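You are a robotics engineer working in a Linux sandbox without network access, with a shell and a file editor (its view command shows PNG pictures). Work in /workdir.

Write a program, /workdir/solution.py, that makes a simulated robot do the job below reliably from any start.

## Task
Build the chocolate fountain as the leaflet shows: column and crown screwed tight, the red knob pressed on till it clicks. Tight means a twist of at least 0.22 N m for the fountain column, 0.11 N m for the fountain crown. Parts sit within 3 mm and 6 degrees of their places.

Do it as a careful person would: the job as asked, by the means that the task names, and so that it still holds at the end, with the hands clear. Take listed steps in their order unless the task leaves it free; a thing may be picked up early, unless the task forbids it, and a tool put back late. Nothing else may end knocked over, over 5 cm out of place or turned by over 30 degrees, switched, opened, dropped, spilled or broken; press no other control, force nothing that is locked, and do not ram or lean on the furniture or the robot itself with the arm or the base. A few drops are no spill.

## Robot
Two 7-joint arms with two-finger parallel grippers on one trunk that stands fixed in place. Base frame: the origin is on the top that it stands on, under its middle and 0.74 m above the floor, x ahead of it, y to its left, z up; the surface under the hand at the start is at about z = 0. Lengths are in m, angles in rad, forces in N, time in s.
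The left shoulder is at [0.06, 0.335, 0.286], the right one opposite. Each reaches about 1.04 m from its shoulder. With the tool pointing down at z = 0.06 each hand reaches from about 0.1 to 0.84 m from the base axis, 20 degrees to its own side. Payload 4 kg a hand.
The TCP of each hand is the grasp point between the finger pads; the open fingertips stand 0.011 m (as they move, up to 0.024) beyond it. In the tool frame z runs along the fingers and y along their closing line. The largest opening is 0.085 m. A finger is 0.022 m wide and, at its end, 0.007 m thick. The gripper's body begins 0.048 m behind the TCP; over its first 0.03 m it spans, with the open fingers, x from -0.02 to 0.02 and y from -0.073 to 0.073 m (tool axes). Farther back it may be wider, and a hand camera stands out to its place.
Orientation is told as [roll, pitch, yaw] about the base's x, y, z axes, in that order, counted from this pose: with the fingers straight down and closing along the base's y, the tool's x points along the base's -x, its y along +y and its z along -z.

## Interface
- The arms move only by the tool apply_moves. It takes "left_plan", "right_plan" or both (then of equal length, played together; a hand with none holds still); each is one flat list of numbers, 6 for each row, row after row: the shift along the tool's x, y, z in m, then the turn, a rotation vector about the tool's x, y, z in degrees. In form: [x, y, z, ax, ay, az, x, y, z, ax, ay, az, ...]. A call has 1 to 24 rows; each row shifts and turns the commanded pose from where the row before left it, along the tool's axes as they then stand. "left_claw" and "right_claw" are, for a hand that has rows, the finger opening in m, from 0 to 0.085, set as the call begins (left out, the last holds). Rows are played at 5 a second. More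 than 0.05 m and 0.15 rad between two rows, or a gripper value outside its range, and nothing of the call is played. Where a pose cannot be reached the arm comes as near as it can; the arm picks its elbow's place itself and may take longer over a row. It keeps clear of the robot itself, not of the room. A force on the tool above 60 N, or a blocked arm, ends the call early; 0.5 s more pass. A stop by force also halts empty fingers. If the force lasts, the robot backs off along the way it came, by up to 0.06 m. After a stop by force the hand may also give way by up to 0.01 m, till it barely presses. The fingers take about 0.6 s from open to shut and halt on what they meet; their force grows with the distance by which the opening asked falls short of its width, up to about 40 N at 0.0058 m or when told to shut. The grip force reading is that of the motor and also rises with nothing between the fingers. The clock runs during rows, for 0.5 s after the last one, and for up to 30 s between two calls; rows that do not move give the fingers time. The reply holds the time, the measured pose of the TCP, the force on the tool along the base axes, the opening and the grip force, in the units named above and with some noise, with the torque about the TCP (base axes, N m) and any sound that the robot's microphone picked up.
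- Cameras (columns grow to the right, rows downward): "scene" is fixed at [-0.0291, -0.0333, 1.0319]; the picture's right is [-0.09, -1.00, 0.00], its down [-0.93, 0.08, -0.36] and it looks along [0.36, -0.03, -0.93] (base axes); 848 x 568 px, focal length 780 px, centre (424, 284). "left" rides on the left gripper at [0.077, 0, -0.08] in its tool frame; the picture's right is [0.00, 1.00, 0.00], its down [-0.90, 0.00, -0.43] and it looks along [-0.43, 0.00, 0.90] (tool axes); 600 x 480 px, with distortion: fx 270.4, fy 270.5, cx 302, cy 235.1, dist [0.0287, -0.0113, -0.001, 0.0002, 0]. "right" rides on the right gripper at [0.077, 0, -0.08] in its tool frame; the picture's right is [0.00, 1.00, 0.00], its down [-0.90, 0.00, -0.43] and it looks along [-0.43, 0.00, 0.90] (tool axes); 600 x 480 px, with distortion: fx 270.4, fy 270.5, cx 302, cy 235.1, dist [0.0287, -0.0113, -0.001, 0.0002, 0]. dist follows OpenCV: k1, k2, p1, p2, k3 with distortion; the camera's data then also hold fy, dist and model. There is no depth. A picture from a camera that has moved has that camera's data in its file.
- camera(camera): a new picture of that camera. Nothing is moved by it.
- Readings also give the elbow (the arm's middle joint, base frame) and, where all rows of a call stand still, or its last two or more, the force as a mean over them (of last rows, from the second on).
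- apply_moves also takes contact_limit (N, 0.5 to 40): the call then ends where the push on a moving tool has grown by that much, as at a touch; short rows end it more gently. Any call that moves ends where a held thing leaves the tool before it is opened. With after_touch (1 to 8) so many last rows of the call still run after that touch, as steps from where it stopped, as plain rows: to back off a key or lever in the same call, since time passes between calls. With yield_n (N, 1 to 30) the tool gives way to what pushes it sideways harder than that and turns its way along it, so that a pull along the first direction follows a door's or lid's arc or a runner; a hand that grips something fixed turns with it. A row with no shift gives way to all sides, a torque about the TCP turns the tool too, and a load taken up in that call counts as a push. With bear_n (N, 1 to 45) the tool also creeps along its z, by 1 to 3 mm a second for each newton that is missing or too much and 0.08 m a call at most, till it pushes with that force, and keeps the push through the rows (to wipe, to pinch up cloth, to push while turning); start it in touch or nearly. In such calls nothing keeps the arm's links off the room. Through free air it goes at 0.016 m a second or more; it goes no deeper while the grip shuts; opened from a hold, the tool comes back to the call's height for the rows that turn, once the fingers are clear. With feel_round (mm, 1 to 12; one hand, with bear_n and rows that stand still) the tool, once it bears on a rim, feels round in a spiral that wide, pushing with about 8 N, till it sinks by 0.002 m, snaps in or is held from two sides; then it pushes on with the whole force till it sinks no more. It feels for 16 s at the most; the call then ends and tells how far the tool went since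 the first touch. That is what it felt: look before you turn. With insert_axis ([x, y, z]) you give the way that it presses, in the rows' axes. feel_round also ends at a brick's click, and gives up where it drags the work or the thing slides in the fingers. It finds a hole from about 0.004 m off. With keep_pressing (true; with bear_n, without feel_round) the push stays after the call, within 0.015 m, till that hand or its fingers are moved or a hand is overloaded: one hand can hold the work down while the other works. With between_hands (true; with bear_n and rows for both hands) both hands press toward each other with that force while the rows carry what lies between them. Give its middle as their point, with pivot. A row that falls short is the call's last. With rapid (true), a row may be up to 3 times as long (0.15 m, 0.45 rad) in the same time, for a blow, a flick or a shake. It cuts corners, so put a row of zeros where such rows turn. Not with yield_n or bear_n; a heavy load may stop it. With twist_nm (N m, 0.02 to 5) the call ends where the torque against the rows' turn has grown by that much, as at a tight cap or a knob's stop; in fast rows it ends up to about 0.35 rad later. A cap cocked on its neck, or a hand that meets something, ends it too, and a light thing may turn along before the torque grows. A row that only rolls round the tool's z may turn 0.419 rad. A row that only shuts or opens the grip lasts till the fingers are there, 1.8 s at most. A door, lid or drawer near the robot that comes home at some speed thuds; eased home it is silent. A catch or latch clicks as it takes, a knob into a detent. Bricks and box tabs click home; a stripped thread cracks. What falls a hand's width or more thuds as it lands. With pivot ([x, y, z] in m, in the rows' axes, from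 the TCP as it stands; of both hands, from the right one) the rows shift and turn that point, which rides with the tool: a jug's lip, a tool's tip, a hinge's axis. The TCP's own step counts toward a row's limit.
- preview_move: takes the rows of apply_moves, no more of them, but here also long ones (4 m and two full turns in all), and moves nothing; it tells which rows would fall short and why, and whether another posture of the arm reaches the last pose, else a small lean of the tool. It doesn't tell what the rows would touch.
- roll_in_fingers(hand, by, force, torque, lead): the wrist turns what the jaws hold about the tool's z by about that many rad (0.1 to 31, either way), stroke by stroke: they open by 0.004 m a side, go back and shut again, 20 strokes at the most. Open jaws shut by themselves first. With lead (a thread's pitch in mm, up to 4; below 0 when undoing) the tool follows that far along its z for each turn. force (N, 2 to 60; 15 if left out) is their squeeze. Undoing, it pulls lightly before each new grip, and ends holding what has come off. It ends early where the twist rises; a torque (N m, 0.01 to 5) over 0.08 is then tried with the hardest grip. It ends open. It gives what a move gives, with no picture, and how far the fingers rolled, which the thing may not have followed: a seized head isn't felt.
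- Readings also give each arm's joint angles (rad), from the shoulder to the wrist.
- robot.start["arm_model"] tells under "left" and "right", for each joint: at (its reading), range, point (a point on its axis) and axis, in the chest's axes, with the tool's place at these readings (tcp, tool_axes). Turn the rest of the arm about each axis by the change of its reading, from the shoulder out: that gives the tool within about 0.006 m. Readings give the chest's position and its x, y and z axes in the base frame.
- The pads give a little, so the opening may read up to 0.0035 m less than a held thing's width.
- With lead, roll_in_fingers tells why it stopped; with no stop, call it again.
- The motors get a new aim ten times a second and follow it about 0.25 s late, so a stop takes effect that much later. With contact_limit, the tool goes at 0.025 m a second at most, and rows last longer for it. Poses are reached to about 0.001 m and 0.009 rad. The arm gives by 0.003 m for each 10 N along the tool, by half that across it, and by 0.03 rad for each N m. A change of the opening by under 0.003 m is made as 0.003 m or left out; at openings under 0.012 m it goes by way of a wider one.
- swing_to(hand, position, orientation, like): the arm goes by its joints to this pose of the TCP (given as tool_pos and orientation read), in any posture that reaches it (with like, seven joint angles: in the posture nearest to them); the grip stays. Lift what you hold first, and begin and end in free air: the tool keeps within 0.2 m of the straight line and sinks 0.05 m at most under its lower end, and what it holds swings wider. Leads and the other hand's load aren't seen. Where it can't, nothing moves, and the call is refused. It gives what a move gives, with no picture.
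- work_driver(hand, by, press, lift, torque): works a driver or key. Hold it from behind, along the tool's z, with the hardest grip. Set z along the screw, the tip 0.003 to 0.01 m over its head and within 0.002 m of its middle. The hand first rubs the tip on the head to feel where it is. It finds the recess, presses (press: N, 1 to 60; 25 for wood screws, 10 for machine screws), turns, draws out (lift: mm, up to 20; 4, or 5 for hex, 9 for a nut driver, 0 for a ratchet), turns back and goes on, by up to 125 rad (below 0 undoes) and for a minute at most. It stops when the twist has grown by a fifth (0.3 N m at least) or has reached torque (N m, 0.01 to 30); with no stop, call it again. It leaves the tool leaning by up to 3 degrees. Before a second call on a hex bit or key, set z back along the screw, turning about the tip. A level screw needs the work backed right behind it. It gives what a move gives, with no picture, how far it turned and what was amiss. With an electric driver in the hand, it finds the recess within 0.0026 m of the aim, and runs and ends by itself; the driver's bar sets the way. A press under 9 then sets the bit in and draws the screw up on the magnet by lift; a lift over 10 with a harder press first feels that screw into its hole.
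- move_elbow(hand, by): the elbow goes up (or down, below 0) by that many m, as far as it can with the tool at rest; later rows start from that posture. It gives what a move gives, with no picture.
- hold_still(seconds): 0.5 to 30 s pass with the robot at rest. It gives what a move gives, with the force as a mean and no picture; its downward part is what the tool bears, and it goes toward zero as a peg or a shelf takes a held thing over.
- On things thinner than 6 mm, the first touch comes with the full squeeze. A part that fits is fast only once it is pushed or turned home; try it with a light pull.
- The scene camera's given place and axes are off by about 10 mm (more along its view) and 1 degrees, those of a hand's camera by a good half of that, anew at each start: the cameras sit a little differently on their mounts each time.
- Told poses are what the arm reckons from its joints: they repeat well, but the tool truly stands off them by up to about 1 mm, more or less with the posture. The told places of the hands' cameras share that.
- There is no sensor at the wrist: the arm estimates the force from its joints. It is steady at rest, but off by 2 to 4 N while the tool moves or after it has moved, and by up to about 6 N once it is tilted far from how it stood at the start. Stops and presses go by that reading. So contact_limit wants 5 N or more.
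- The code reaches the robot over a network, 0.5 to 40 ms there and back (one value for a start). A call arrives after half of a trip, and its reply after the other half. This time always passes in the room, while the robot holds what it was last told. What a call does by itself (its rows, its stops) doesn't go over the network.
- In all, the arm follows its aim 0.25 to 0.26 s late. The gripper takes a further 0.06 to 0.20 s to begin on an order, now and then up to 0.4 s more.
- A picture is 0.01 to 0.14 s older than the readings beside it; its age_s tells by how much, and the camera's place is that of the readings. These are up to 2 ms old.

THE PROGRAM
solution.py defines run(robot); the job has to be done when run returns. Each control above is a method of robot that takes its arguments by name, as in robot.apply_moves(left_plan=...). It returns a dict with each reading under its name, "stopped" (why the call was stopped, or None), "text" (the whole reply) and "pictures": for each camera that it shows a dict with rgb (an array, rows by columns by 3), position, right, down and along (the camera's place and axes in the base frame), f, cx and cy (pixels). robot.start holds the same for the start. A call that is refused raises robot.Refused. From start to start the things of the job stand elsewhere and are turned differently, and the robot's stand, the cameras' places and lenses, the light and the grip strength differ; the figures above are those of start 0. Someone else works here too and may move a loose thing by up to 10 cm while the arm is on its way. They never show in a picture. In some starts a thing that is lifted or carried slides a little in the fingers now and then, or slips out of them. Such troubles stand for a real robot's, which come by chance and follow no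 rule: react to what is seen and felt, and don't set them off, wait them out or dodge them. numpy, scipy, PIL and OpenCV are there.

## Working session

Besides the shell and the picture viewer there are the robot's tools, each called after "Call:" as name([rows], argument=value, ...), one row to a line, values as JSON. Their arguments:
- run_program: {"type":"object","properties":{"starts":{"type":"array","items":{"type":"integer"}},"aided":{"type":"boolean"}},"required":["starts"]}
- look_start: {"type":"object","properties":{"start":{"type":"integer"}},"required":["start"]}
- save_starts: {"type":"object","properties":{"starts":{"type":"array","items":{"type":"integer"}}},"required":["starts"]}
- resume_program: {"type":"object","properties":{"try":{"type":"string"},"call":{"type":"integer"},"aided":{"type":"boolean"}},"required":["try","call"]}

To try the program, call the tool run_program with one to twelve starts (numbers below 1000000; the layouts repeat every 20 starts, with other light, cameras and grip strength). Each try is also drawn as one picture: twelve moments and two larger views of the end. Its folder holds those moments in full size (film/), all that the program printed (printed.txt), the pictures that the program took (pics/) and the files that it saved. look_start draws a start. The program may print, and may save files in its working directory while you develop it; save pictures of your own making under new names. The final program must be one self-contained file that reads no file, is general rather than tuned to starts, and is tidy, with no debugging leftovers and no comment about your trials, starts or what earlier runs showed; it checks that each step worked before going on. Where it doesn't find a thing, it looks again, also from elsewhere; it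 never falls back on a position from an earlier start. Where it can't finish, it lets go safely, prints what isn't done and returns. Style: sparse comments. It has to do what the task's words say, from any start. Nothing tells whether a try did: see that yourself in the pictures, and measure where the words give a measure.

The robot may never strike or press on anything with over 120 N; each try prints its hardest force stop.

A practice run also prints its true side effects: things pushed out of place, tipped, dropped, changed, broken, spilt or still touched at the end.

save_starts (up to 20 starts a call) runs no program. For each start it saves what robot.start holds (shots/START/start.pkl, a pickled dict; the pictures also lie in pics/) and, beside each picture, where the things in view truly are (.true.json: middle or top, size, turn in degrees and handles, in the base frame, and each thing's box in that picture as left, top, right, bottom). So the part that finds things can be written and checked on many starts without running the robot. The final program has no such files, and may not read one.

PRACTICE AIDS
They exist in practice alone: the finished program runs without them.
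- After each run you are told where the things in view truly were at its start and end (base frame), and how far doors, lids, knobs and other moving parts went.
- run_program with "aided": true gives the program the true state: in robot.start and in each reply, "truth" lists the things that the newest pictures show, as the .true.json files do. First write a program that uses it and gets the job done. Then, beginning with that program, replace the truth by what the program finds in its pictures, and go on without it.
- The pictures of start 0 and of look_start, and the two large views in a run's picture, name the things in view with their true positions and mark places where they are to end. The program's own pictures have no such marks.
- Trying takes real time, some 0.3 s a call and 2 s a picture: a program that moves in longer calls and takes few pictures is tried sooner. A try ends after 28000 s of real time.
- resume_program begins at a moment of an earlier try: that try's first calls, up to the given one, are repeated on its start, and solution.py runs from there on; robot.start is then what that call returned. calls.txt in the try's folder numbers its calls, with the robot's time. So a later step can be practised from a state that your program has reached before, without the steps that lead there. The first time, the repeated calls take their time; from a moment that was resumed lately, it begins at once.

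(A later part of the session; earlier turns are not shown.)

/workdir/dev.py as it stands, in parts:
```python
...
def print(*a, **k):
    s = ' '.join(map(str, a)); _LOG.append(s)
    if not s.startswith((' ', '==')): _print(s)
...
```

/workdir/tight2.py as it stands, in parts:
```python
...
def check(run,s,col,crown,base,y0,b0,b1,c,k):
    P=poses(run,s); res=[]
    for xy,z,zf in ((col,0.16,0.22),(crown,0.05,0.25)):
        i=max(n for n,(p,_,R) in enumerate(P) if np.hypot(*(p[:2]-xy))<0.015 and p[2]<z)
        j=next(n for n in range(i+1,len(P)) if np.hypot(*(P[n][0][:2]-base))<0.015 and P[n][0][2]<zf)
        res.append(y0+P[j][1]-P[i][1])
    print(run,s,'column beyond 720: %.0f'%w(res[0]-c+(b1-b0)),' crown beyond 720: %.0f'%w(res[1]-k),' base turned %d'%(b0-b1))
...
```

Call:
run_program(starts=[220,221,222,223,224,225,226,227,228,229])

```text
start 220: the program ran to its end; ended at 712 s after 382 calls; force stops 0; side effects: none; picture: runs/063_start220/film.png
truly, at the start (base frame, m): fountain base middle [0.412, -0.098, 0.042], turned -91.0 degrees; fountain basin middle [0.404, 0.218, 0.021], turned -92.0 degrees; fountain auger middle [0.329, 0.07, 0.097], turned -92.0 degrees; large fountain tier middle [0.432, -0.391, 0.02], turned -91.0 degrees; middle fountain tier middle [0.303, -0.265, 0.02], turned -91.0 degrees; small fountain tier middle [0.287, -0.41, 0.02], turned -91.0 degrees; fountain column middle [0.439, 0.066, 0.079], turned -92.0 degrees; fountain crown middle [0.263, 0.262, 0.019], turned -92.0 degrees; auger knob middle [0.259, 0.162, 0.016], turned -92.0 degrees; basin tray middle [0.363, 0.174, 0.017], turned -92.0 degrees; leaflet middle [0.644, -0.198, 0.133], turned -89.0 degrees; tier tray middle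 [0.372, -0.336, 0.006], turned -91.0 degrees
truly, at the end (base frame, m): fountain base middle [0.412, -0.098, 0.042], turned -92.0 degrees; fountain basin middle [0.411, -0.098, 0.072], turned 58.0 degrees; fountain auger middle [0.412, -0.098, 0.163], turned -167.0 degrees; large fountain tier middle [0.412, -0.098, 0.096], turned -76.0 degrees; middle fountain tier middle [0.411, -0.098, 0.131], turned -106.0 degrees; small fountain tier middle [0.411, -0.097, 0.166], turned -61.0 degrees; fountain column middle [0.412, -0.098, 0.133], turned -175.0 degrees; fountain crown middle [0.412, -0.098, 0.213], turned 149.0 degrees; auger knob middle [0.412, -0.098, 0.255], turned -2.0 degrees
While trying to screw the column tight: the column is not tight yet.
The fountain is built.

start 221: the program ran to its end; ended at 655 s after 346 calls; force stops 0; side effects: none; picture: runs/063_start221/film.png
truly, at the start (base frame, m): fountain base middle [0.35, -0.052, 0.042], turned -97.0 degrees; fountain basin middle [0.394, 0.265, 0.021], turned -89.0 degrees; fountain auger middle [0.326, 0.115, 0.097], turned -89.0 degrees; large fountain tier middle [0.377, -0.373, 0.02], turned -94.0 degrees; middle fountain tier middle [0.255, -0.24, 0.02], turned -94.0 degrees; small fountain tier middle [0.231, -0.384, 0.02], turned -94.0 degrees; fountain column middle [0.436, 0.116, 0.079], turned -89.0 degrees; fountain crown middle [0.251, 0.304, 0.019], turned -89.0 degrees; auger knob middle [0.252, 0.204, 0.016], turned -89.0 degrees; leaflet middle [0.636, -0.162, 0.133], turned -90.0 degrees; tier tray middle [0.321, -0.315, 0.006], turned -94.0 degrees; basin tray middle [0.355, 0.22, 0.017], turned -89.0 degrees; checked tea towel middle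 [0.658, -0.547, 0.023], its own corners [[0.548, -0.488, 0.001], [0.614, -0.637, 0.001], [0.705, -0.683, 0.019], [0.664, -0.388, 0.001]], 23% lying open
truly, at the end (base frame, m): fountain base middle [0.35, -0.052, 0.042], turned -97.0 degrees; fountain basin middle [0.351, -0.052, 0.072], turned 76.0 degrees; fountain auger middle [0.35, -0.052, 0.163], turned -149.0 degrees; large fountain tier middle [0.35, -0.052, 0.096], turned -95.0 degrees; middle fountain tier middle [0.349, -0.052, 0.131], turned -126.0 degrees; small fountain tier middle [0.35, -0.051, 0.166], turned -81.0 degrees; fountain column middle [0.35, -0.052, 0.133], turned -173.0 degrees; fountain crown middle [0.35, -0.052, 0.213], turned 178.0 degrees; auger knob middle [0.35, -0.052, 0.255], turned 1.0 degrees
The fountain is built.

start 222: the program ran to its end; ended at 708 s after 392 calls; force stops 0; side effects: none; picture: runs/063_start222/film.png
truly, at the start (base frame, m): fountain base middle [0.314, -0.008, 0.042], turned -112.0 degrees; fountain basin middle [0.365, 0.31, 0.021], turned -90.0 degrees; fountain auger middle [0.295, 0.16, 0.097], turned -90.0 degrees; large fountain tier middle [0.375, -0.326, 0.02], turned -79.0 degrees; middle fountain tier middle [0.224, -0.226, 0.02], turned -79.0 degrees; small fountain tier middle [0.236, -0.372, 0.02], turned -79.0 degrees; fountain column middle [0.405, 0.16, 0.079], turned -90.0 degrees; auger knob middle [0.222, 0.25, 0.016], turned -90.0 degrees; leaflet middle [0.59, -0.005, 0.133], turned -90.0 degrees; basin tray middle [0.325, 0.265, 0.017], turned -90.0 degrees; tier tray middle [0.306, -0.282, 0.006], turned -79.0 degrees
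truly, at the end (base frame, m): fountain base middle [0.314, -0.006, 0.042], turned -120.0 degrees; fountain basin middle [0.314, -0.006, 0.072], turned 96.0 degrees; fountain auger middle [0.313, -0.006, 0.163], turned -152.0 degrees; large fountain tier middle [0.313, -0.006, 0.096], turned -95.0 degrees; middle fountain tier middle [0.314, -0.006, 0.131], turned -114.0 degrees; small fountain tier middle [0.314, -0.006, 0.166], turned -69.0 degrees; fountain column middle [0.314, -0.006, 0.133], turned -150.0 degrees; fountain crown middle [0.314, -0.006, 0.213], turned -65.0 degrees; auger knob middle [0.313, -0.006, 0.255], turned 0.0 degrees
While trying to screw the column tight: the column is not tight yet.
The fountain is built.

start 223: the program ran to its end; ended at 668 s after 365 calls; force stops 0; side effects: none; picture: runs/063_start223/film.png
truly, at the start (base frame, m): fountain base middle [0.347, 0.018, 0.042], turned -94.0 degrees; fountain basin middle [0.356, 0.362, 0.021], turned -89.0 degrees; fountain auger middle [0.287, 0.211, 0.097], turned -89.0 degrees; large fountain tier middle [0.344, -0.301, 0.02], turned -98.0 degrees; middle fountain tier middle [0.232, -0.159, 0.02], turned -98.0 degrees; small fountain tier middle [0.198, -0.301, 0.02], turned -98.0 degrees; fountain column middle [0.397, 0.212, 0.079], turned -89.0 degrees; fountain crown middle [0.212, 0.4, 0.019], turned -89.0 degrees; auger knob middle [0.213, 0.3, 0.016], turned -89.0 degrees; leaflet middle [0.588, 0.028, 0.133], turned -90.0 degrees; tier tray middle [0.292, -0.238, 0.006], turned -98.0 degrees; basin tray middle [0.316, 0.316, 0.017], turned -89.0 degrees
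truly, at the end (base frame, m): fountain base middle [0.347, 0.018, 0.042], turned -94.0 degrees; fountain basin middle [0.347, 0.019, 0.072], turned 135.0 degrees; fountain auger middle [0.347, 0.019, 0.163], turned -119.0 degrees; large fountain tier middle [0.347, 0.018, 0.096], turned -83.0 degrees; middle fountain tier middle [0.347, 0.018, 0.131], turned -143.0 degrees; small fountain tier middle [0.347, 0.018, 0.166], turned -53.0 degrees; fountain column middle [0.347, 0.018, 0.133], turned -126.0 degrees; fountain crown middle [0.347, 0.018, 0.213], turned -75.0 degrees; auger knob middle [0.347, 0.018, 0.255], turned -74.0 degrees
The fountain is built.

start 224: the program ran to its end; ended at 673 s after 367 calls; force stops 0; side effects: none; picture: runs/063_start224/film.png
truly, at the start (base frame, m): fountain base middle [0.326, -0.052, 0.042], turned -66.0 degrees; fountain basin middle [0.415, 0.26, 0.021], turned -90.0 degrees; fountain auger middle [0.345, 0.11, 0.097], turned -90.0 degrees; large fountain tier middle [0.368, -0.399, 0.02], turned -85.0 degrees; middle fountain tier middle [0.229, -0.285, 0.02], turned -85.0 degrees; small fountain tier middle [0.225, -0.431, 0.02], turned -85.0 degrees; fountain column middle [0.455, 0.11, 0.079], turned -90.0 degrees; fountain crown middle [0.272, 0.3, 0.019], turned -90.0 degrees; auger knob middle [0.272, 0.2, 0.016], turned -90.0 degrees; leaflet middle [0.646, -0.062, 0.133], turned -90.0 degrees; basin tray middle [0.375, 0.215, 0.017], turned -90.0 degrees; tier tray middle [0.304, -0.349, 0.006], turned -85.0 degrees
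truly, at the end (base frame, m): fountain base middle [0.326, -0.052, 0.042], turned -66.0 degrees; fountain basin middle [0.326, -0.052, 0.072], turned 104.0 degrees; fountain auger middle [0.327, -0.052, 0.163], turned -135.0 degrees; large fountain tier middle [0.326, -0.052, 0.096], turned -88.0 degrees; middle fountain tier middle [0.326, -0.052, 0.131], turned -87.0 degrees; small fountain tier middle [0.327, -0.052, 0.166], turned -57.0 degrees; fountain column middle [0.326, -0.052, 0.133], turned 176.0 degrees; fountain crown middle [0.326, -0.052, 0.213], turned -176.0 degrees; auger knob middle [0.327, -0.052, 0.255], turned -15.0 degrees
The fountain is built.

start 225: the program ran to its end; ended at 756 s after 399 calls; force stops 0; side effects: none; picture: runs/063_start225/film.png
truly, at the start (base frame, m): fountain base middle [0.395, -0.117, 0.042], turned -102.0 degrees; fountain basin middle [0.415, 0.21, 0.021], turned -90.0 degrees; fountain auger middle [0.345, 0.06, 0.097], turned -90.0 degrees; large fountain tier middle [0.386, -0.432, 0.02], turned -79.0 degrees; middle fountain tier middle [0.234, -0.334, 0.02], turned -79.0 degrees; small fountain tier middle [0.247, -0.48, 0.02], turned -79.0 degrees; fountain column middle [0.455, 0.06, 0.079], turned -90.0 degrees; fountain crown middle [0.272, 0.25, 0.019], turned -90.0 degrees; auger knob middle [0.272, 0.15, 0.016], turned -90.0 degrees; tier tray middle [0.316, -0.39, 0.006], turned -79.0 degrees; basin tray middle [0.375, 0.165, 0.017], turned -90.0 degrees; leaflet middle [0.641, -0.088, 0.133], turned -90.0 degrees
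truly, at the end (base frame, m): fountain base middle [0.395, -0.117, 0.042], turned -102.0 degrees; fountain basin middle [0.395, -0.117, 0.072], turned 60.0 degrees; fountain auger middle [0.394, -0.117, 0.163], turned -105.0 degrees; large fountain tier middle [0.394, -0.117, 0.096], turned 145.0 degrees; middle fountain tier middle [0.395, -0.118, 0.131], turned 115.0 degrees; small fountain tier middle [0.395, -0.117, 0.166], turned -35.0 degrees; fountain column middle [0.395, -0.117, 0.133], turned -97.0 degrees; fountain crown middle [0.395, -0.117, 0.213], turned 149.0 degrees; auger knob middle [0.394, -0.117, 0.255], turned -165.0 degrees
The fountain is built.

start 226: the program ran to its end; ended at 689 s after 370 calls; force stops 0; side effects: none; picture: runs/063_start226/film.png
truly, at the start (base frame, m): fountain base middle [0.282, 0.037, 0.042], turned -100.0 degrees; fountain basin middle [0.365, 0.36, 0.021], turned -90.0 degrees; fountain auger middle [0.295, 0.21, 0.097], turned -90.0 degrees; large fountain tier middle [0.381, -0.284, 0.02], turned -87.0 degrees; middle fountain tier middle [0.245, -0.166, 0.02], turned -87.0 degrees; small fountain tier middle [0.237, -0.312, 0.02], turned -87.0 degrees; fountain column middle [0.405, 0.21, 0.079], turned -90.0 degrees; fountain crown middle [0.222, 0.4, 0.019], turned -90.0 degrees; auger knob middle [0.222, 0.3, 0.016], turned -90.0 degrees; leaflet middle [0.59, 0.058, 0.133], turned -90.0 degrees; basin tray middle [0.325, 0.315, 0.017], turned -90.0 degrees; tier tray middle [0.318, -0.232, 0.006], turned -87.0 degrees
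truly, at the end (base frame, m): fountain base middle [0.282, 0.037, 0.042], turned -100.0 degrees; fountain basin middle [0.282, 0.038, 0.072], turned -166.0 degrees; fountain auger middle [0.283, 0.038, 0.163], turned -120.0 degrees; large fountain tier middle [0.283, 0.038, 0.096], turned -108.0 degrees; middle fountain tier middle [0.283, 0.037, 0.131], turned -117.0 degrees; small fountain tier middle [0.283, 0.037, 0.166], turned -69.0 degrees; fountain column middle [0.282, 0.037, 0.133], turned -170.0 degrees; fountain crown middle [0.282, 0.037, 0.213], turned -105.0 degrees; auger knob middle [0.283, 0.038, 0.255], turned -90.0 degrees
While trying to put on the basin: the basin has been moved.
The fountain is built.

start 227: the program ran to its end; ended at 657 s after 362 calls; force stops 0; side effects: none; picture: runs/063_start227/film.png
truly, at the start (base frame, m): fountain base middle [0.301, -0.031, 0.042], turned -89.0 degrees; fountain basin middle [0.365, 0.31, 0.021], turned -90.0 degrees; fountain auger middle [0.295, 0.16, 0.097], turned -90.0 degrees; large fountain tier middle [0.379, -0.33, 0.02], turned -85.0 degrees; middle fountain tier middle [0.239, -0.215, 0.02], turned -85.0 degrees; small fountain tier middle [0.236, -0.361, 0.02], turned -85.0 degrees; fountain column middle [0.405, 0.16, 0.079], turned -90.0 degrees; fountain crown middle [0.222, 0.35, 0.019], turned -90.0 degrees; auger knob middle [0.222, 0.25, 0.016], turned -90.0 degrees; basin tray middle [0.325, 0.265, 0.017], turned -90.0 degrees; leaflet middle [0.6, 0.007, 0.133], turned -90.0 degrees; tier tray middle [0.315, -0.28, 0.006], turned -85.0 degrees
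truly, at the end (base frame, m): fountain base middle [0.301, -0.031, 0.042], turned -89.0 degrees; fountain basin middle [0.3, -0.031, 0.072], turned -134.0 degrees; fountain auger middle [0.301, -0.031, 0.163], turned -135.0 degrees; large fountain tier middle [0.3, -0.031, 0.096], turned -103.0 degrees; middle fountain tier middle [0.301, -0.031, 0.131], turned -118.0 degrees; small fountain tier middle [0.301, -0.031, 0.166], turned -85.0 degrees; fountain column middle [0.301, -0.031, 0.133], turned -129.0 degrees; fountain crown middle [0.301, -0.031, 0.213], turned -62.0 degrees; auger knob middle [0.301, -0.031, 0.255], turned -15.0 degrees
While trying to put on the small tier: the small tier has been moved.
The fountain is built.

start 228: the program ran to its end; ended at 669 s after 376 calls; force stops 0; side effects: none; picture: runs/063_start228/film.png
truly, at the start (base frame, m): fountain base middle [0.298, -0.098, 0.042], turned -105.0 degrees; fountain basin middle [0.345, 0.218, 0.021], turned -94.0 degrees; fountain auger middle [0.265, 0.073, 0.097], turned -94.0 degrees; large fountain tier middle [0.356, -0.433, 0.02], turned -93.0 degrees; middle fountain tier middle [0.233, -0.301, 0.02], turned -93.0 degrees; small fountain tier middle [0.21, -0.445, 0.02], turned -93.0 degrees; fountain column middle [0.375, 0.066, 0.079], turned -94.0 degrees; fountain crown middle [0.204, 0.267, 0.019], turned -94.0 degrees; auger knob middle [0.198, 0.167, 0.016], turned -94.0 degrees; basin tray middle [0.302, 0.176, 0.017], turned -94.0 degrees; leaflet middle [0.592, -0.109, 0.133], turned -92.0 degrees; tier tray middle [0.299, -0.375, 0.006], turned -93.0 degrees; checked tea towel middle [0.608, -0.597, 0.023], its own corners [[0.498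, -0.538, 0.001], [0.564, -0.687, 0.001], [0.655, -0.733, 0.019], [0.614, -0.437, 0.001]], 23% lying open
truly, at the end (base frame, m): fountain base middle [0.298, -0.098, 0.042], turned -105.0 degrees; fountain basin middle [0.297, -0.098, 0.072], turned -141.0 degrees; fountain auger middle [0.298, -0.097, 0.163], turned -138.0 degrees; large fountain tier middle [0.298, -0.098, 0.096], turned -109.0 degrees; middle fountain tier middle [0.297, -0.098, 0.131], turned -109.0 degrees; small fountain tier middle [0.297, -0.098, 0.166], turned -64.0 degrees; fountain column middle [0.298, -0.098, 0.133], turned -131.0 degrees; fountain crown middle [0.298, -0.098, 0.213], turned -80.0 degrees; auger knob middle [0.298, -0.097, 0.255], turned -18.0 degrees
The fountain is built.

start 229: the program ran to its end; ended at 670 s after 363 calls; force stops 0; side effects: none; picture: runs/063_start229/film.png
truly, at the start (base frame, m): fountain base middle [0.388, -0.052, 0.042], turned -105.0 degrees; fountain basin middle [0.405, 0.274, 0.021], turned -89.0 degrees; fountain auger middle [0.339, 0.122, 0.097], turned -89.0 degrees; large fountain tier middle [0.383, -0.381, 0.02], turned -85.0 degrees; middle fountain tier middle [0.244, -0.267, 0.02], turned -85.0 degrees; small fountain tier middle [0.24, -0.413, 0.02], turned -85.0 degrees; fountain column middle [0.449, 0.125, 0.079], turned -89.0 degrees; fountain crown middle [0.261, 0.31, 0.019], turned -89.0 degrees; auger knob middle [0.264, 0.21, 0.016], turned -89.0 degrees; leaflet middle [0.636, -0.045, 0.133], turned -90.0 degrees; basin tray middle [0.366, 0.228, 0.017], turned -89.0 degrees; tier tray middle [0.319, -0.331, 0.006], turned -85.0 degrees
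truly, at the end (base frame, m): fountain base middle [0.388, -0.052, 0.042], turned -105.0 degrees; fountain basin middle [0.388, -0.052, 0.072], turned 79.0 degrees; fountain auger middle [0.388, -0.052, 0.163], turned -159.0 degrees; large fountain tier middle [0.388, -0.052, 0.096], turned -71.0 degrees; middle fountain tier middle [0.389, -0.053, 0.131], turned -101.0 degrees; small fountain tier middle [0.388, -0.053, 0.166], turned -41.0 degrees; fountain column middle [0.388, -0.052, 0.133], turned -156.0 degrees; fountain crown middle [0.388, -0.052, 0.213], turned 166.0 degrees; auger knob middle [0.388, -0.052, 0.255], turned 0.0 degrees
The fountain is built.
```

```bash
cd /workdir && md5sum solution.py && wc -l solution.py && ls && cat tight2.py | head -80
```

```text
fbef43e81934892ee9fe5240f768fc28  solution.py
1228 solution.py
a1.py
a2.py
a3.py
a4.py
a5.py
a6.py
a7.py
a8.py
a9.py
ba0.py
build.sh
cal0.pkl
cal1.pkl
cal2.pkl
clean.py
dbg.py
dev.py
drop.py
ed.py
ev.py
exp1.py
fing.py
geo.py
kick.py
kick_cycles.py
kin.py
lib0.py
lib1.py
lib2.py
lib3.py
lib4.py
lint.py
meas.py
mk.sh
mkdrop.sh
mkfail.sh
mkkick.sh
mkupto.sh
ortho.py
pics
rect.py
runs
sc.pkl
sc.py
sc2.py
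sheet.py
shots
solution.py
solution_dev.py
src
src_017
src_018
src_019
src_020
src_032
src_037
src_040
src_041
src_047
src_063
start0
summ.py
t1.py
t10.py
t11.py
t12.py
t13.py
t14.py
t15.py
t16.py
t17.py
t18.py
t19.py
t2.py
t20.py
t21.py
t3.py
t4.py
t5.py
t6.py
t7.py
t8.py
t9.py
tight.py
tight2.py
tp.py
truth.pkl
v
vis.py
vt.py
import glob, json, numpy as np
M=np.array([[0,1,0],[-0.9,0,-0.43],[-0.43,0,0.9]]); M/=np.linalg.norm(M,axis=1,keepdims=True)
def poses(run,s):
    out=[]
    for f in sorted(glob.glob(f'runs/{run:03d}_start{s}/pics/*.json')):
        if '000_' in f or 'scene' in f: continue
        j=json.load(open(f)); R=np.c_[j['right'],j['down'],j['along']]@M
        out.append((np.array(j['position'])-R@[0.077,0,-0.08], np.degrees(np.arctan2(R[1,1],R[0,1])), R))
    return out
w=lambda a:(a+180)%360-180
def check(run,s,col,crown,base,y0,b0,b1,c,k):
    P=poses(run,s); res=[]
    for xy,z,zf in ((col,0.16,0.22),(crown,0.05,0.25)):
        i=max(n for n,(p,_,R) in enumerate(P) if np.hypot(*(p[:2]-xy))<0.015 and p[2]<z)
        j=next(n for n in range(i+1,len(P)) if np.hypot(*(P[n][0][:2]-base))<0.015 and P[n][0][2]<zf)
        res.append(y0+P[j][1]-P[i][1])
    print(run,s,'column beyond 720: %.0f'%w(res[0]-c+(b1-b0)),' crown beyond 720: %.0f'%w(res[1]-k),' base turned %d'%(b0-b1))
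if __name__=='__main__':
  for a in [(200,(.439,.066),(.263,.262),(.412,-.098),-92,-91,-95,-177,151),(201,(.436,.116),(.251,.304),(.35,-.051),-89,-97,-99,-176,178),
   (202,(.405,.16),(.222,.35),(.314,-.007),-90,-112,-113,-131,-64),(203,(.397,.212),(.212,.4),(.347,.018),-89,-94,-94,-127,-75),
   (204,(.455,.11),(.272,.3),(.326,-.052),-90,-66,-67,172,-165),(205,(.455,.06),(.272,.25),(.395,-.117),-90,-102,-102,-113,148),
   (206,(.405,.21),(.222,.4),(.282,.037),-90,-100,-99,-173,-105),(207,(.405,.16),(.222,.35),(.301,-.031),-90,-89,-89,-125,-61),
   (208,(.375,.066),(.204,.267),(.298,-.098),-94,-105,-105,-132,-65),(209,(.449,.125),(.261,.31),(.388,-.052),-89,-105,-105,-156,165)]: check(47,*a)
```

```bash
cd /workdir && ls -dt */ | head -20; ls tries 2>/dev/null | tail -20
```

```text
runs/
src_063/
src_047/
src_041/
src_040/
src/
src_037/
shots/
src_032/
src_020/
src_019/
src_018/
src_017/
v/
pics/
start0/
```

```bash
cd /workdir && ls runs | tail -14; ls runs/063_start220 runs/063_start220/film; cat runs/063_start220/printed.txt | tail -40
```

```text
059_start200
060_start200
061_start200
062_start207
063_start220
063_start221
063_start222
063_start223
063_start224
063_start225
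063_start226
063_start227
063_start228
063_start229
runs/063_start220:
calls.txt
film
film.png
pics
printed.txt
solution.py

runs/063_start220/film:
00_0s.png
01_28s.png
02_61s.png
03_85s.png
04_142s.png
05_178s.png
06_226s.png
07_290s.png
08_380s.png
09_478s.png
10_602s.png
11_712s.png
While trying to screw the column tight: the column is not tight yet.
The fountain is built.
```

Call:
run_program(starts=[230,231,232,233,234,235,236,237,238,239])

```text
start 230: the program ran to its end; ended at 809 s after 442 calls; force stops 0; side effects: none; picture: runs/064_start230/film.png
truly, at the start (base frame, m): fountain base middle [0.396, -0.126, 0.042], turned -92.0 degrees; fountain basin middle [0.402, 0.165, 0.021], turned -91.0 degrees; fountain auger middle [0.33, 0.016, 0.097], turned -91.0 degrees; large fountain tier middle [0.433, -0.468, 0.02], turned -89.0 degrees; middle fountain tier middle [0.302, -0.344, 0.02], turned -89.0 degrees; small fountain tier middle [0.288, -0.489, 0.02], turned -89.0 degrees; fountain column middle [0.44, 0.015, 0.079], turned -91.0 degrees; fountain crown middle [0.259, 0.207, 0.019], turned -91.0 degrees; auger knob middle [0.258, 0.107, 0.016], turned -91.0 degrees; tier tray middle [0.373, -0.413, 0.006], turned -89.0 degrees; leaflet middle [0.649, -0.149, 0.133], turned -90.0 degrees; basin tray middle [0.361, 0.121, 0.017], turned -91.0 degrees
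truly, at the end (base frame, m): fountain base middle [0.398, -0.127, 0.042], turned -92.0 degrees; fountain basin middle [0.398, -0.126, 0.072], turned 55.0 degrees; fountain auger middle [0.398, -0.127, 0.163], turned -122.0 degrees; large fountain tier middle [0.398, -0.127, 0.096], turned 119.0 degrees; middle fountain tier middle [0.398, -0.127, 0.131], turned -105.0 degrees; small fountain tier middle [0.398, -0.128, 0.166], turned -60.0 degrees; fountain column middle [0.398, -0.127, 0.133], turned 162.0 degrees; fountain crown middle [0.398, -0.127, 0.213], turned -121.0 degrees; auger knob middle [0.398, -0.127, 0.255], turned -121.0 degrees
While trying to screw the column tight: the column is not tight yet.
While trying to put on the knob: the knob is not where it had been seen.
The fountain is built.

start 231: the program ran to its end; ended at 637 s after 348 calls; force stops 0; side effects: none; picture: runs/064_start231/film.png
truly, at the start (base frame, m): fountain base middle [0.363, -0.007, 0.042], turned -98.0 degrees; fountain basin middle [0.365, 0.31, 0.021], turned -90.0 degrees; fountain auger middle [0.295, 0.16, 0.097], turned -90.0 degrees; large fountain tier middle [0.357, -0.342, 0.02], turned -91.0 degrees; middle fountain tier middle [0.229, -0.214, 0.02], turned -91.0 degrees; small fountain tier middle [0.211, -0.359, 0.02], turned -91.0 degrees; fountain column middle [0.405, 0.16, 0.079], turned -90.0 degrees; fountain crown middle [0.222, 0.35, 0.019], turned -90.0 degrees; auger knob middle [0.222, 0.25, 0.016], turned -90.0 degrees; basin tray middle [0.325, 0.265, 0.017], turned -90.0 degrees; leaflet middle [0.59, -0.005, 0.133], turned -90.0 degrees; tier tray middle [0.298, -0.286, 0.006], turned -91.0 degrees
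truly, at the end (base frame, m): fountain base middle [0.363, -0.007, 0.042], turned -100.0 degrees; fountain basin middle [0.364, -0.006, 0.072], turned 88.0 degrees; fountain auger middle [0.364, -0.006, 0.163], turned -151.0 degrees; large fountain tier middle [0.363, -0.007, 0.096], turned -94.0 degrees; middle fountain tier middle [0.364, -0.007, 0.131], turned -140.0 degrees; small fountain tier middle [0.364, -0.007, 0.166], turned -95.0 degrees; fountain column middle [0.363, -0.007, 0.133], turned -132.0 degrees; fountain crown middle [0.363, -0.007, 0.213], turned -65.0 degrees; auger knob middle [0.364, -0.006, 0.255], turned 0.0 degrees
The fountain is built.

start 232: the program ran to its end; ended at 630 s after 347 calls; force stops 0; side effects: none; picture: runs/064_start232/film.png
truly, at the start (base frame, m): fountain base middle [0.345, -0.03, 0.042], turned -89.0 degrees; fountain basin middle [0.365, 0.31, 0.021], turned -90.0 degrees; fountain auger middle [0.295, 0.16, 0.097], turned -90.0 degrees; large fountain tier middle [0.357, -0.35, 0.02], turned -98.0 degrees; middle fountain tier middle [0.246, -0.207, 0.02], turned -98.0 degrees; small fountain tier middle [0.211, -0.349, 0.02], turned -98.0 degrees; fountain column middle [0.405, 0.16, 0.079], turned -90.0 degrees; fountain crown middle [0.222, 0.35, 0.019], turned -90.0 degrees; auger knob middle [0.222, 0.25, 0.016], turned -90.0 degrees; basin tray middle [0.325, 0.265, 0.017], turned -90.0 degrees; leaflet middle [0.592, 0.004, 0.133], turned -92.0 degrees; tier tray middle [0.305, -0.287, 0.006], turned -98.0 degrees
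truly, at the end (base frame, m): fountain base middle [0.345, -0.03, 0.042], turned -89.0 degrees; fountain basin middle [0.344, -0.031, 0.072], turned -120.0 degrees; fountain auger middle [0.345, -0.03, 0.163], turned -135.0 degrees; large fountain tier middle [0.344, -0.03, 0.096], turned -86.0 degrees; middle fountain tier middle [0.344, -0.03, 0.131], turned -131.0 degrees; small fountain tier middle [0.344, -0.03, 0.166], turned -101.0 degrees; fountain column middle [0.345, -0.03, 0.133], turned -129.0 degrees; fountain crown middle [0.345, -0.03, 0.213], turned -63.0 degrees; auger knob middle [0.345, -0.03, 0.255], turned -15.0 degrees
The fountain is built.

start 233: the program ran to its end; ended at 713 s after 391 calls; force stops 0; side effects: none; picture: runs/064_start233/film.png
truly, at the start (base frame, m): fountain base middle [0.28, -0.003, 0.042], turned -76.0 degrees; fountain basin middle [0.36, 0.316, 0.021], turned -91.0 degrees; fountain auger middle [0.288, 0.167, 0.097], turned -91.0 degrees; large fountain tier middle [0.36, -0.355, 0.02], turned -99.0 degrees; middle fountain tier middle [0.251, -0.212, 0.02], turned -99.0 degrees; small fountain tier middle [0.214, -0.353, 0.02], turned -99.0 degrees; fountain column middle [0.398, 0.166, 0.079], turned -91.0 degrees; fountain crown middle [0.217, 0.358, 0.019], turned -91.0 degrees; auger knob middle [0.216, 0.258, 0.016], turned -91.0 degrees; leaflet middle [0.593, -0.047, 0.133], turned -90.0 degrees; basin tray middle [0.319, 0.272, 0.017], turned -91.0 degrees; tier tray middle [0.309, -0.292, 0.006], turned -99.0 degrees
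truly, at the end (base frame, m): fountain base middle [0.28, -0.003, 0.042], turned -76.0 degrees; fountain basin middle [0.279, -0.003, 0.072], turned -151.0 degrees; fountain auger middle [0.281, -0.003, 0.163], turned -139.0 degrees; large fountain tier middle [0.28, -0.003, 0.096], turned -71.0 degrees; middle fountain tier middle [0.28, -0.004, 0.131], turned -116.0 degrees; small fountain tier middle [0.281, -0.004, 0.166], turned -86.0 degrees; fountain column middle [0.28, -0.003, 0.133], turned -128.0 degrees; fountain crown middle [0.28, -0.003, 0.213], turned -66.0 degrees; auger knob middle [0.281, -0.003, 0.255], turned -14.0 degrees
While trying to put on the large tier: the large tier slipped from the fingers.
While trying to put on the knob: the knob has been moved.
The fountain is built.

start 234: the program ran to its end; ended at 673 s after 377 calls; force stops 0; side effects: none; picture: runs/064_start234/film.png
truly, at the start (base frame, m): fountain base middle [0.408, -0.036, 0.042], turned -93.0 degrees; fountain basin middle [0.369, 0.27, 0.021], turned -93.0 degrees; fountain auger middle [0.29, 0.125, 0.097], turned -93.0 degrees; large fountain tier middle [0.38, -0.397, 0.02], turned -75.0 degrees; middle fountain tier middle [0.222, -0.311, 0.02], turned -75.0 degrees; small fountain tier middle [0.246, -0.454, 0.02], turned -75.0 degrees; fountain column middle [0.4, 0.118, 0.079], turned -93.0 degrees; fountain crown middle [0.229, 0.319, 0.019], turned -93.0 degrees; auger knob middle [0.223, 0.219, 0.016], turned -93.0 degrees; leaflet middle [0.641, -0.024, 0.133], turned -91.0 degrees; basin tray middle [0.327, 0.228, 0.017], turned -93.0 degrees; tier tray middle [0.308, -0.36, 0.006], turned -75.0 degrees; checked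 tea towel middle [0.658, -0.547, 0.023], its own corners [[0.548, -0.488, 0.001], [0.614, -0.637, 0.001], [0.705, -0.683, 0.019], [0.664, -0.387, 0.001]], 23% lying open
truly, at the end (base frame, m): fountain base middle [0.408, -0.036, 0.042], turned -93.0 degrees; fountain basin middle [0.408, -0.036, 0.072], turned 85.0 degrees; fountain auger middle [0.408, -0.036, 0.163], turned -123.0 degrees; large fountain tier middle [0.408, -0.036, 0.096], turned -60.0 degrees; middle fountain tier middle [0.408, -0.036, 0.131], turned -105.0 degrees; small fountain tier middle [0.408, -0.036, 0.166], turned -45.0 degrees; fountain column middle [0.408, -0.036, 0.133], turned -117.0 degrees; fountain crown middle [0.408, -0.036, 0.213], turned -49.0 degrees; auger knob middle [0.408, -0.036, 0.255], turned -3.0 degrees
The fountain is built.

start 235: the program ran to its end; ended at 621 s after 345 calls; force stops 0; side effects: none; picture: runs/064_start235/film.png
truly, at the start (base frame, m): fountain base middle [0.343, 0.031, 0.042], turned -90.0 degrees; fountain basin middle [0.365, 0.36, 0.021], turned -90.0 degrees; fountain auger middle [0.295, 0.21, 0.097], turned -90.0 degrees; large fountain tier middle [0.38, -0.277, 0.02], turned -94.0 degrees; middle fountain tier middle [0.258, -0.145, 0.02], turned -94.0 degrees; small fountain tier middle [0.234, -0.288, 0.02], turned -94.0 degrees; fountain column middle [0.405, 0.21, 0.079], turned -90.0 degrees; fountain crown middle [0.222, 0.4, 0.019], turned -90.0 degrees; auger knob middle [0.222, 0.3, 0.016], turned -90.0 degrees; leaflet middle [0.59, 0.045, 0.133], turned -90.0 degrees; basin tray middle [0.325, 0.315, 0.017], turned -90.0 degrees; tier tray middle [0.324, -0.219, 0.006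], turned -94.0 degrees
truly, at the end (base frame, m): fountain base middle [0.343, 0.031, 0.042], turned -90.0 degrees; fountain basin middle [0.343, 0.032, 0.072], turned 165.0 degrees; fountain auger middle [0.343, 0.031, 0.163], turned -150.0 degrees; large fountain tier middle [0.343, 0.031, 0.096], turned -93.0 degrees; middle fountain tier middle [0.344, 0.031, 0.131], turned -123.0 degrees; small fountain tier middle [0.343, 0.032, 0.166], turned -101.0 degrees; fountain column middle [0.343, 0.031, 0.133], turned -127.0 degrees; fountain crown middle [0.343, 0.031, 0.213], turned -75.0 degrees; auger knob middle [0.343, 0.031, 0.255], turned -75.0 degrees
The fountain is built.

start 236: the program ran to its end; ended at 683 s after 379 calls; force stops 0; side effects: none; picture: runs/064_start236/film.png
truly, at the start (base frame, m): fountain base middle [0.385, -0.071, 0.042], turned -83.0 degrees; fountain basin middle [0.415, 0.26, 0.021], turned -90.0 degrees; fountain auger middle [0.345, 0.11, 0.097], turned -90.0 degrees; large fountain tier middle [0.381, -0.42, 0.02], turned -106.0 degrees; middle fountain tier middle [0.291, -0.264, 0.02], turned -106.0 degrees; small fountain tier middle [0.236, -0.4, 0.02], turned -106.0 degrees; fountain column middle [0.455, 0.11, 0.079], turned -90.0 degrees; fountain crown middle [0.272, 0.3, 0.019], turned -90.0 degrees; auger knob middle [0.272, 0.2, 0.016], turned -90.0 degrees; basin tray middle [0.375, 0.215, 0.017], turned -90.0 degrees; leaflet middle [0.641, -0.041, 0.133], turned -91.0 degrees; tier tray middle [0.338, -0.351, 0.006], turned -106.0 degrees
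truly, at the end (base frame, m): fountain base middle [0.385, -0.071, 0.042], turned -83.0 degrees; fountain basin middle [0.386, -0.071, 0.072], turned 75.0 degrees; fountain auger middle [0.385, -0.071, 0.163], turned -165.0 degrees; large fountain tier middle [0.386, -0.071, 0.096], turned -92.0 degrees; middle fountain tier middle [0.385, -0.072, 0.131], turned -137.0 degrees; small fountain tier middle [0.386, -0.071, 0.166], turned -92.0 degrees; fountain column middle [0.385, -0.071, 0.133], turned -142.0 degrees; fountain crown middle [0.385, -0.071, 0.213], turned 165.0 degrees; auger knob middle [0.385, -0.071, 0.255], turned 0.0 degrees
The fountain is built.

start 237: the program ran to its end; ended at 683 s after 360 calls; force stops 0; side effects: none; picture: runs/064_start237/film.png
truly, at the start (base frame, m): fountain base middle [0.347, -0.073, 0.042], turned -94.0 degrees; fountain basin middle [0.415, 0.26, 0.021], turned -90.0 degrees; fountain auger middle [0.345, 0.11, 0.097], turned -90.0 degrees; large fountain tier middle [0.382, -0.376, 0.02], turned -85.0 degrees; middle fountain tier middle [0.242, -0.262, 0.02], turned -85.0 degrees; small fountain tier middle [0.239, -0.408, 0.02], turned -85.0 degrees; fountain column middle [0.455, 0.11, 0.079], turned -90.0 degrees; fountain crown middle [0.272, 0.3, 0.019], turned -90.0 degrees; auger knob middle [0.272, 0.2, 0.016], turned -90.0 degrees; basin tray middle [0.375, 0.215, 0.017], turned -90.0 degrees; leaflet middle [0.643, 0.005, 0.133], turned -90.0 degrees; tier tray middle [0.318, -0.326, 0.006], turned -85.0 degrees
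truly, at the end (base frame, m): fountain base middle [0.347, -0.072, 0.042], turned -94.0 degrees; fountain basin middle [0.348, -0.072, 0.072], turned 75.0 degrees; fountain auger middle [0.348, -0.072, 0.163], turned -150.0 degrees; large fountain tier middle [0.348, -0.073, 0.096], turned -86.0 degrees; middle fountain tier middle [0.347, -0.073, 0.131], turned -101.0 degrees; small fountain tier middle [0.347, -0.072, 0.166], turned -41.0 degrees; fountain column middle [0.347, -0.072, 0.133], turned -150.0 degrees; fountain crown middle [0.347, -0.072, 0.213], turned 162.0 degrees; auger knob middle [0.348, -0.072, 0.255], turned -1.0 degrees
The fountain is built.

start 238: the program ran to its end; ended at 645 s after 347 calls; force stops 0; side effects: none; picture: runs/064_start238/film.png
truly, at the start (base frame, m): fountain base middle [0.4, -0.034, 0.042], turned -98.0 degrees; fountain basin middle [0.415, 0.26, 0.021], turned -90.0 degrees; fountain auger middle [0.345, 0.11, 0.097], turned -90.0 degrees; large fountain tier middle [0.436, -0.38, 0.02], turned -91.0 degrees; middle fountain tier middle [0.309, -0.252, 0.02], turned -91.0 degrees; small fountain tier middle [0.29, -0.396, 0.02], turned -91.0 degrees; fountain column middle [0.455, 0.11, 0.079], turned -90.0 degrees; fountain crown middle [0.272, 0.3, 0.019], turned -90.0 degrees; auger knob middle [0.272, 0.2, 0.016], turned -90.0 degrees; leaflet middle [0.65, -0.04, 0.133], turned -90.0 degrees; tier tray middle [0.377, -0.323, 0.006], turned -91.0 degrees; basin tray middle [0.375, 0.215, 0.017], turned -90.0 degrees
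truly, at the end (base frame, m): fountain base middle [0.4, -0.034, 0.042], turned -98.0 degrees; fountain basin middle [0.4, -0.034, 0.072], turned 75.0 degrees; fountain auger middle [0.401, -0.033, 0.163], turned -165.0 degrees; large fountain tier middle [0.4, -0.033, 0.096], turned -77.0 degrees; middle fountain tier middle [0.4, -0.033, 0.131], turned -107.0 degrees; small fountain tier middle [0.4, -0.034, 0.166], turned -62.0 degrees; fountain column middle [0.4, -0.034, 0.133], turned -173.0 degrees; fountain crown middle [0.4, -0.034, 0.213], turned 165.0 degrees; auger knob middle [0.401, -0.033, 0.255], turned 0.0 degrees
The fountain is built.

start 239: the program ran to its end; ended at 658 s after 355 calls; force stops 0; side effects: none; picture: runs/064_start239/film.png
truly, at the start (base frame, m): fountain base middle [0.365, -0.055, 0.042], turned -107.0 degrees; fountain basin middle [0.415, 0.26, 0.021], turned -90.0 degrees; fountain auger middle [0.345, 0.11, 0.097], turned -90.0 degrees; large fountain tier middle [0.428, -0.376, 0.02], turned -91.0 degrees; middle fountain tier middle [0.3, -0.249, 0.02], turned -91.0 degrees; small fountain tier middle [0.283, -0.393, 0.02], turned -91.0 degrees; fountain column middle [0.455, 0.11, 0.079], turned -90.0 degrees; fountain crown middle [0.272, 0.3, 0.019], turned -90.0 degrees; auger knob middle [0.272, 0.2, 0.016], turned -90.0 degrees; basin tray middle [0.375, 0.215, 0.017], turned -90.0 degrees; leaflet middle [0.642, -0.01, 0.133], turned -88.0 degrees; tier tray middle [0.369, -0.32, 0.006], turned -91.0 degrees
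truly, at the end (base frame, m): fountain base middle [0.365, -0.055, 0.042], turned -107.0 degrees; fountain basin middle [0.365, -0.055, 0.072], turned 75.0 degrees; fountain auger middle [0.366, -0.056, 0.163], turned -150.0 degrees; large fountain tier middle [0.365, -0.055, 0.096], turned -76.0 degrees; middle fountain tier middle [0.365, -0.055, 0.131], turned -106.0 degrees; small fountain tier middle [0.365, -0.055, 0.166], turned -61.0 degrees; fountain column middle [0.365, -0.055, 0.133], turned -172.0 degrees; fountain crown middle [0.365, -0.055, 0.213], turned 165.0 degrees; auger knob middle [0.366, -0.056, 0.255], turned 0.0 degrees
The fountain is built.
```

```bash
cd /workdir && cat > tight3.py <<'E'
from tight2 import *
for a in [
(230,(.44,.015),(.259,.207),(.397,-.126),-91,-92,-92,162,-121),
(231,(.405,.16),(.222,.35),(.363,-.007),-90,-98,-100,-132,-65),
(232,(.405,.16),(.222,.35),(.345,-.03),-90,-89,-89,-129,-63),
(233,(.398,.166),(.217,.358),(.28,-.003),-91,-76,-76,-128,-66),
(234,(.4,.118),(.229,.319),(.408,-.036),-93,-93,-93,-117,-49),
(235,(.405,.21),(.222,.4),(.343,.031),-90,-90,-90,-127,-75),
(236,(.455,.11),(.272,.3),(.385,-.071),-90,-83,-83,-142,165),
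(237,(.455,.11),(.272,.3),(.347,-.073),-90,-94,-94,-150,162),
(238,(.455,.11),(.272,.3),(.4,-.034),-90,-98,-98,-173,165),
(239,(.455,.11),(.272,.3),(.365,-.055),-90,-107,-107,-172,165)]:
    try: check(64,*a)
    except Exception as e: print(a[0],'ERR',repr(e))
E
python3 tight3.py; md5sum solution.py runs/064_start230/solution.py
```

```text
64 230 column beyond 720: 17  crown beyond 720: 0  base turned 0
64 231 column beyond 720: 10  crown beyond 720: 5  base turned 2
64 232 column beyond 720: 9  crown beyond 720: 3  base turned 0
64 233 column beyond 720: 7  crown beyond 720: 5  base turned 0
64 234 column beyond 720: 9  crown beyond 720: 1  base turned 0
64 235 column beyond 720: 7  crown beyond 720: -0  base turned 0
64 236 column beyond 720: 7  crown beyond 720: 0  base turned 0
64 237 column beyond 720: 0  crown beyond 720: 3  base turned 0
64 238 column beyond 720: 8  crown beyond 720: -0  base turned 0
64 239 column beyond 720: 7  crown beyond 720: -0  base turned 0
fbef43e81934892ee9fe5240f768fc28  solution.py
fbef43e81934892ee9fe5240f768fc28  runs/064_start230/solution.py
```

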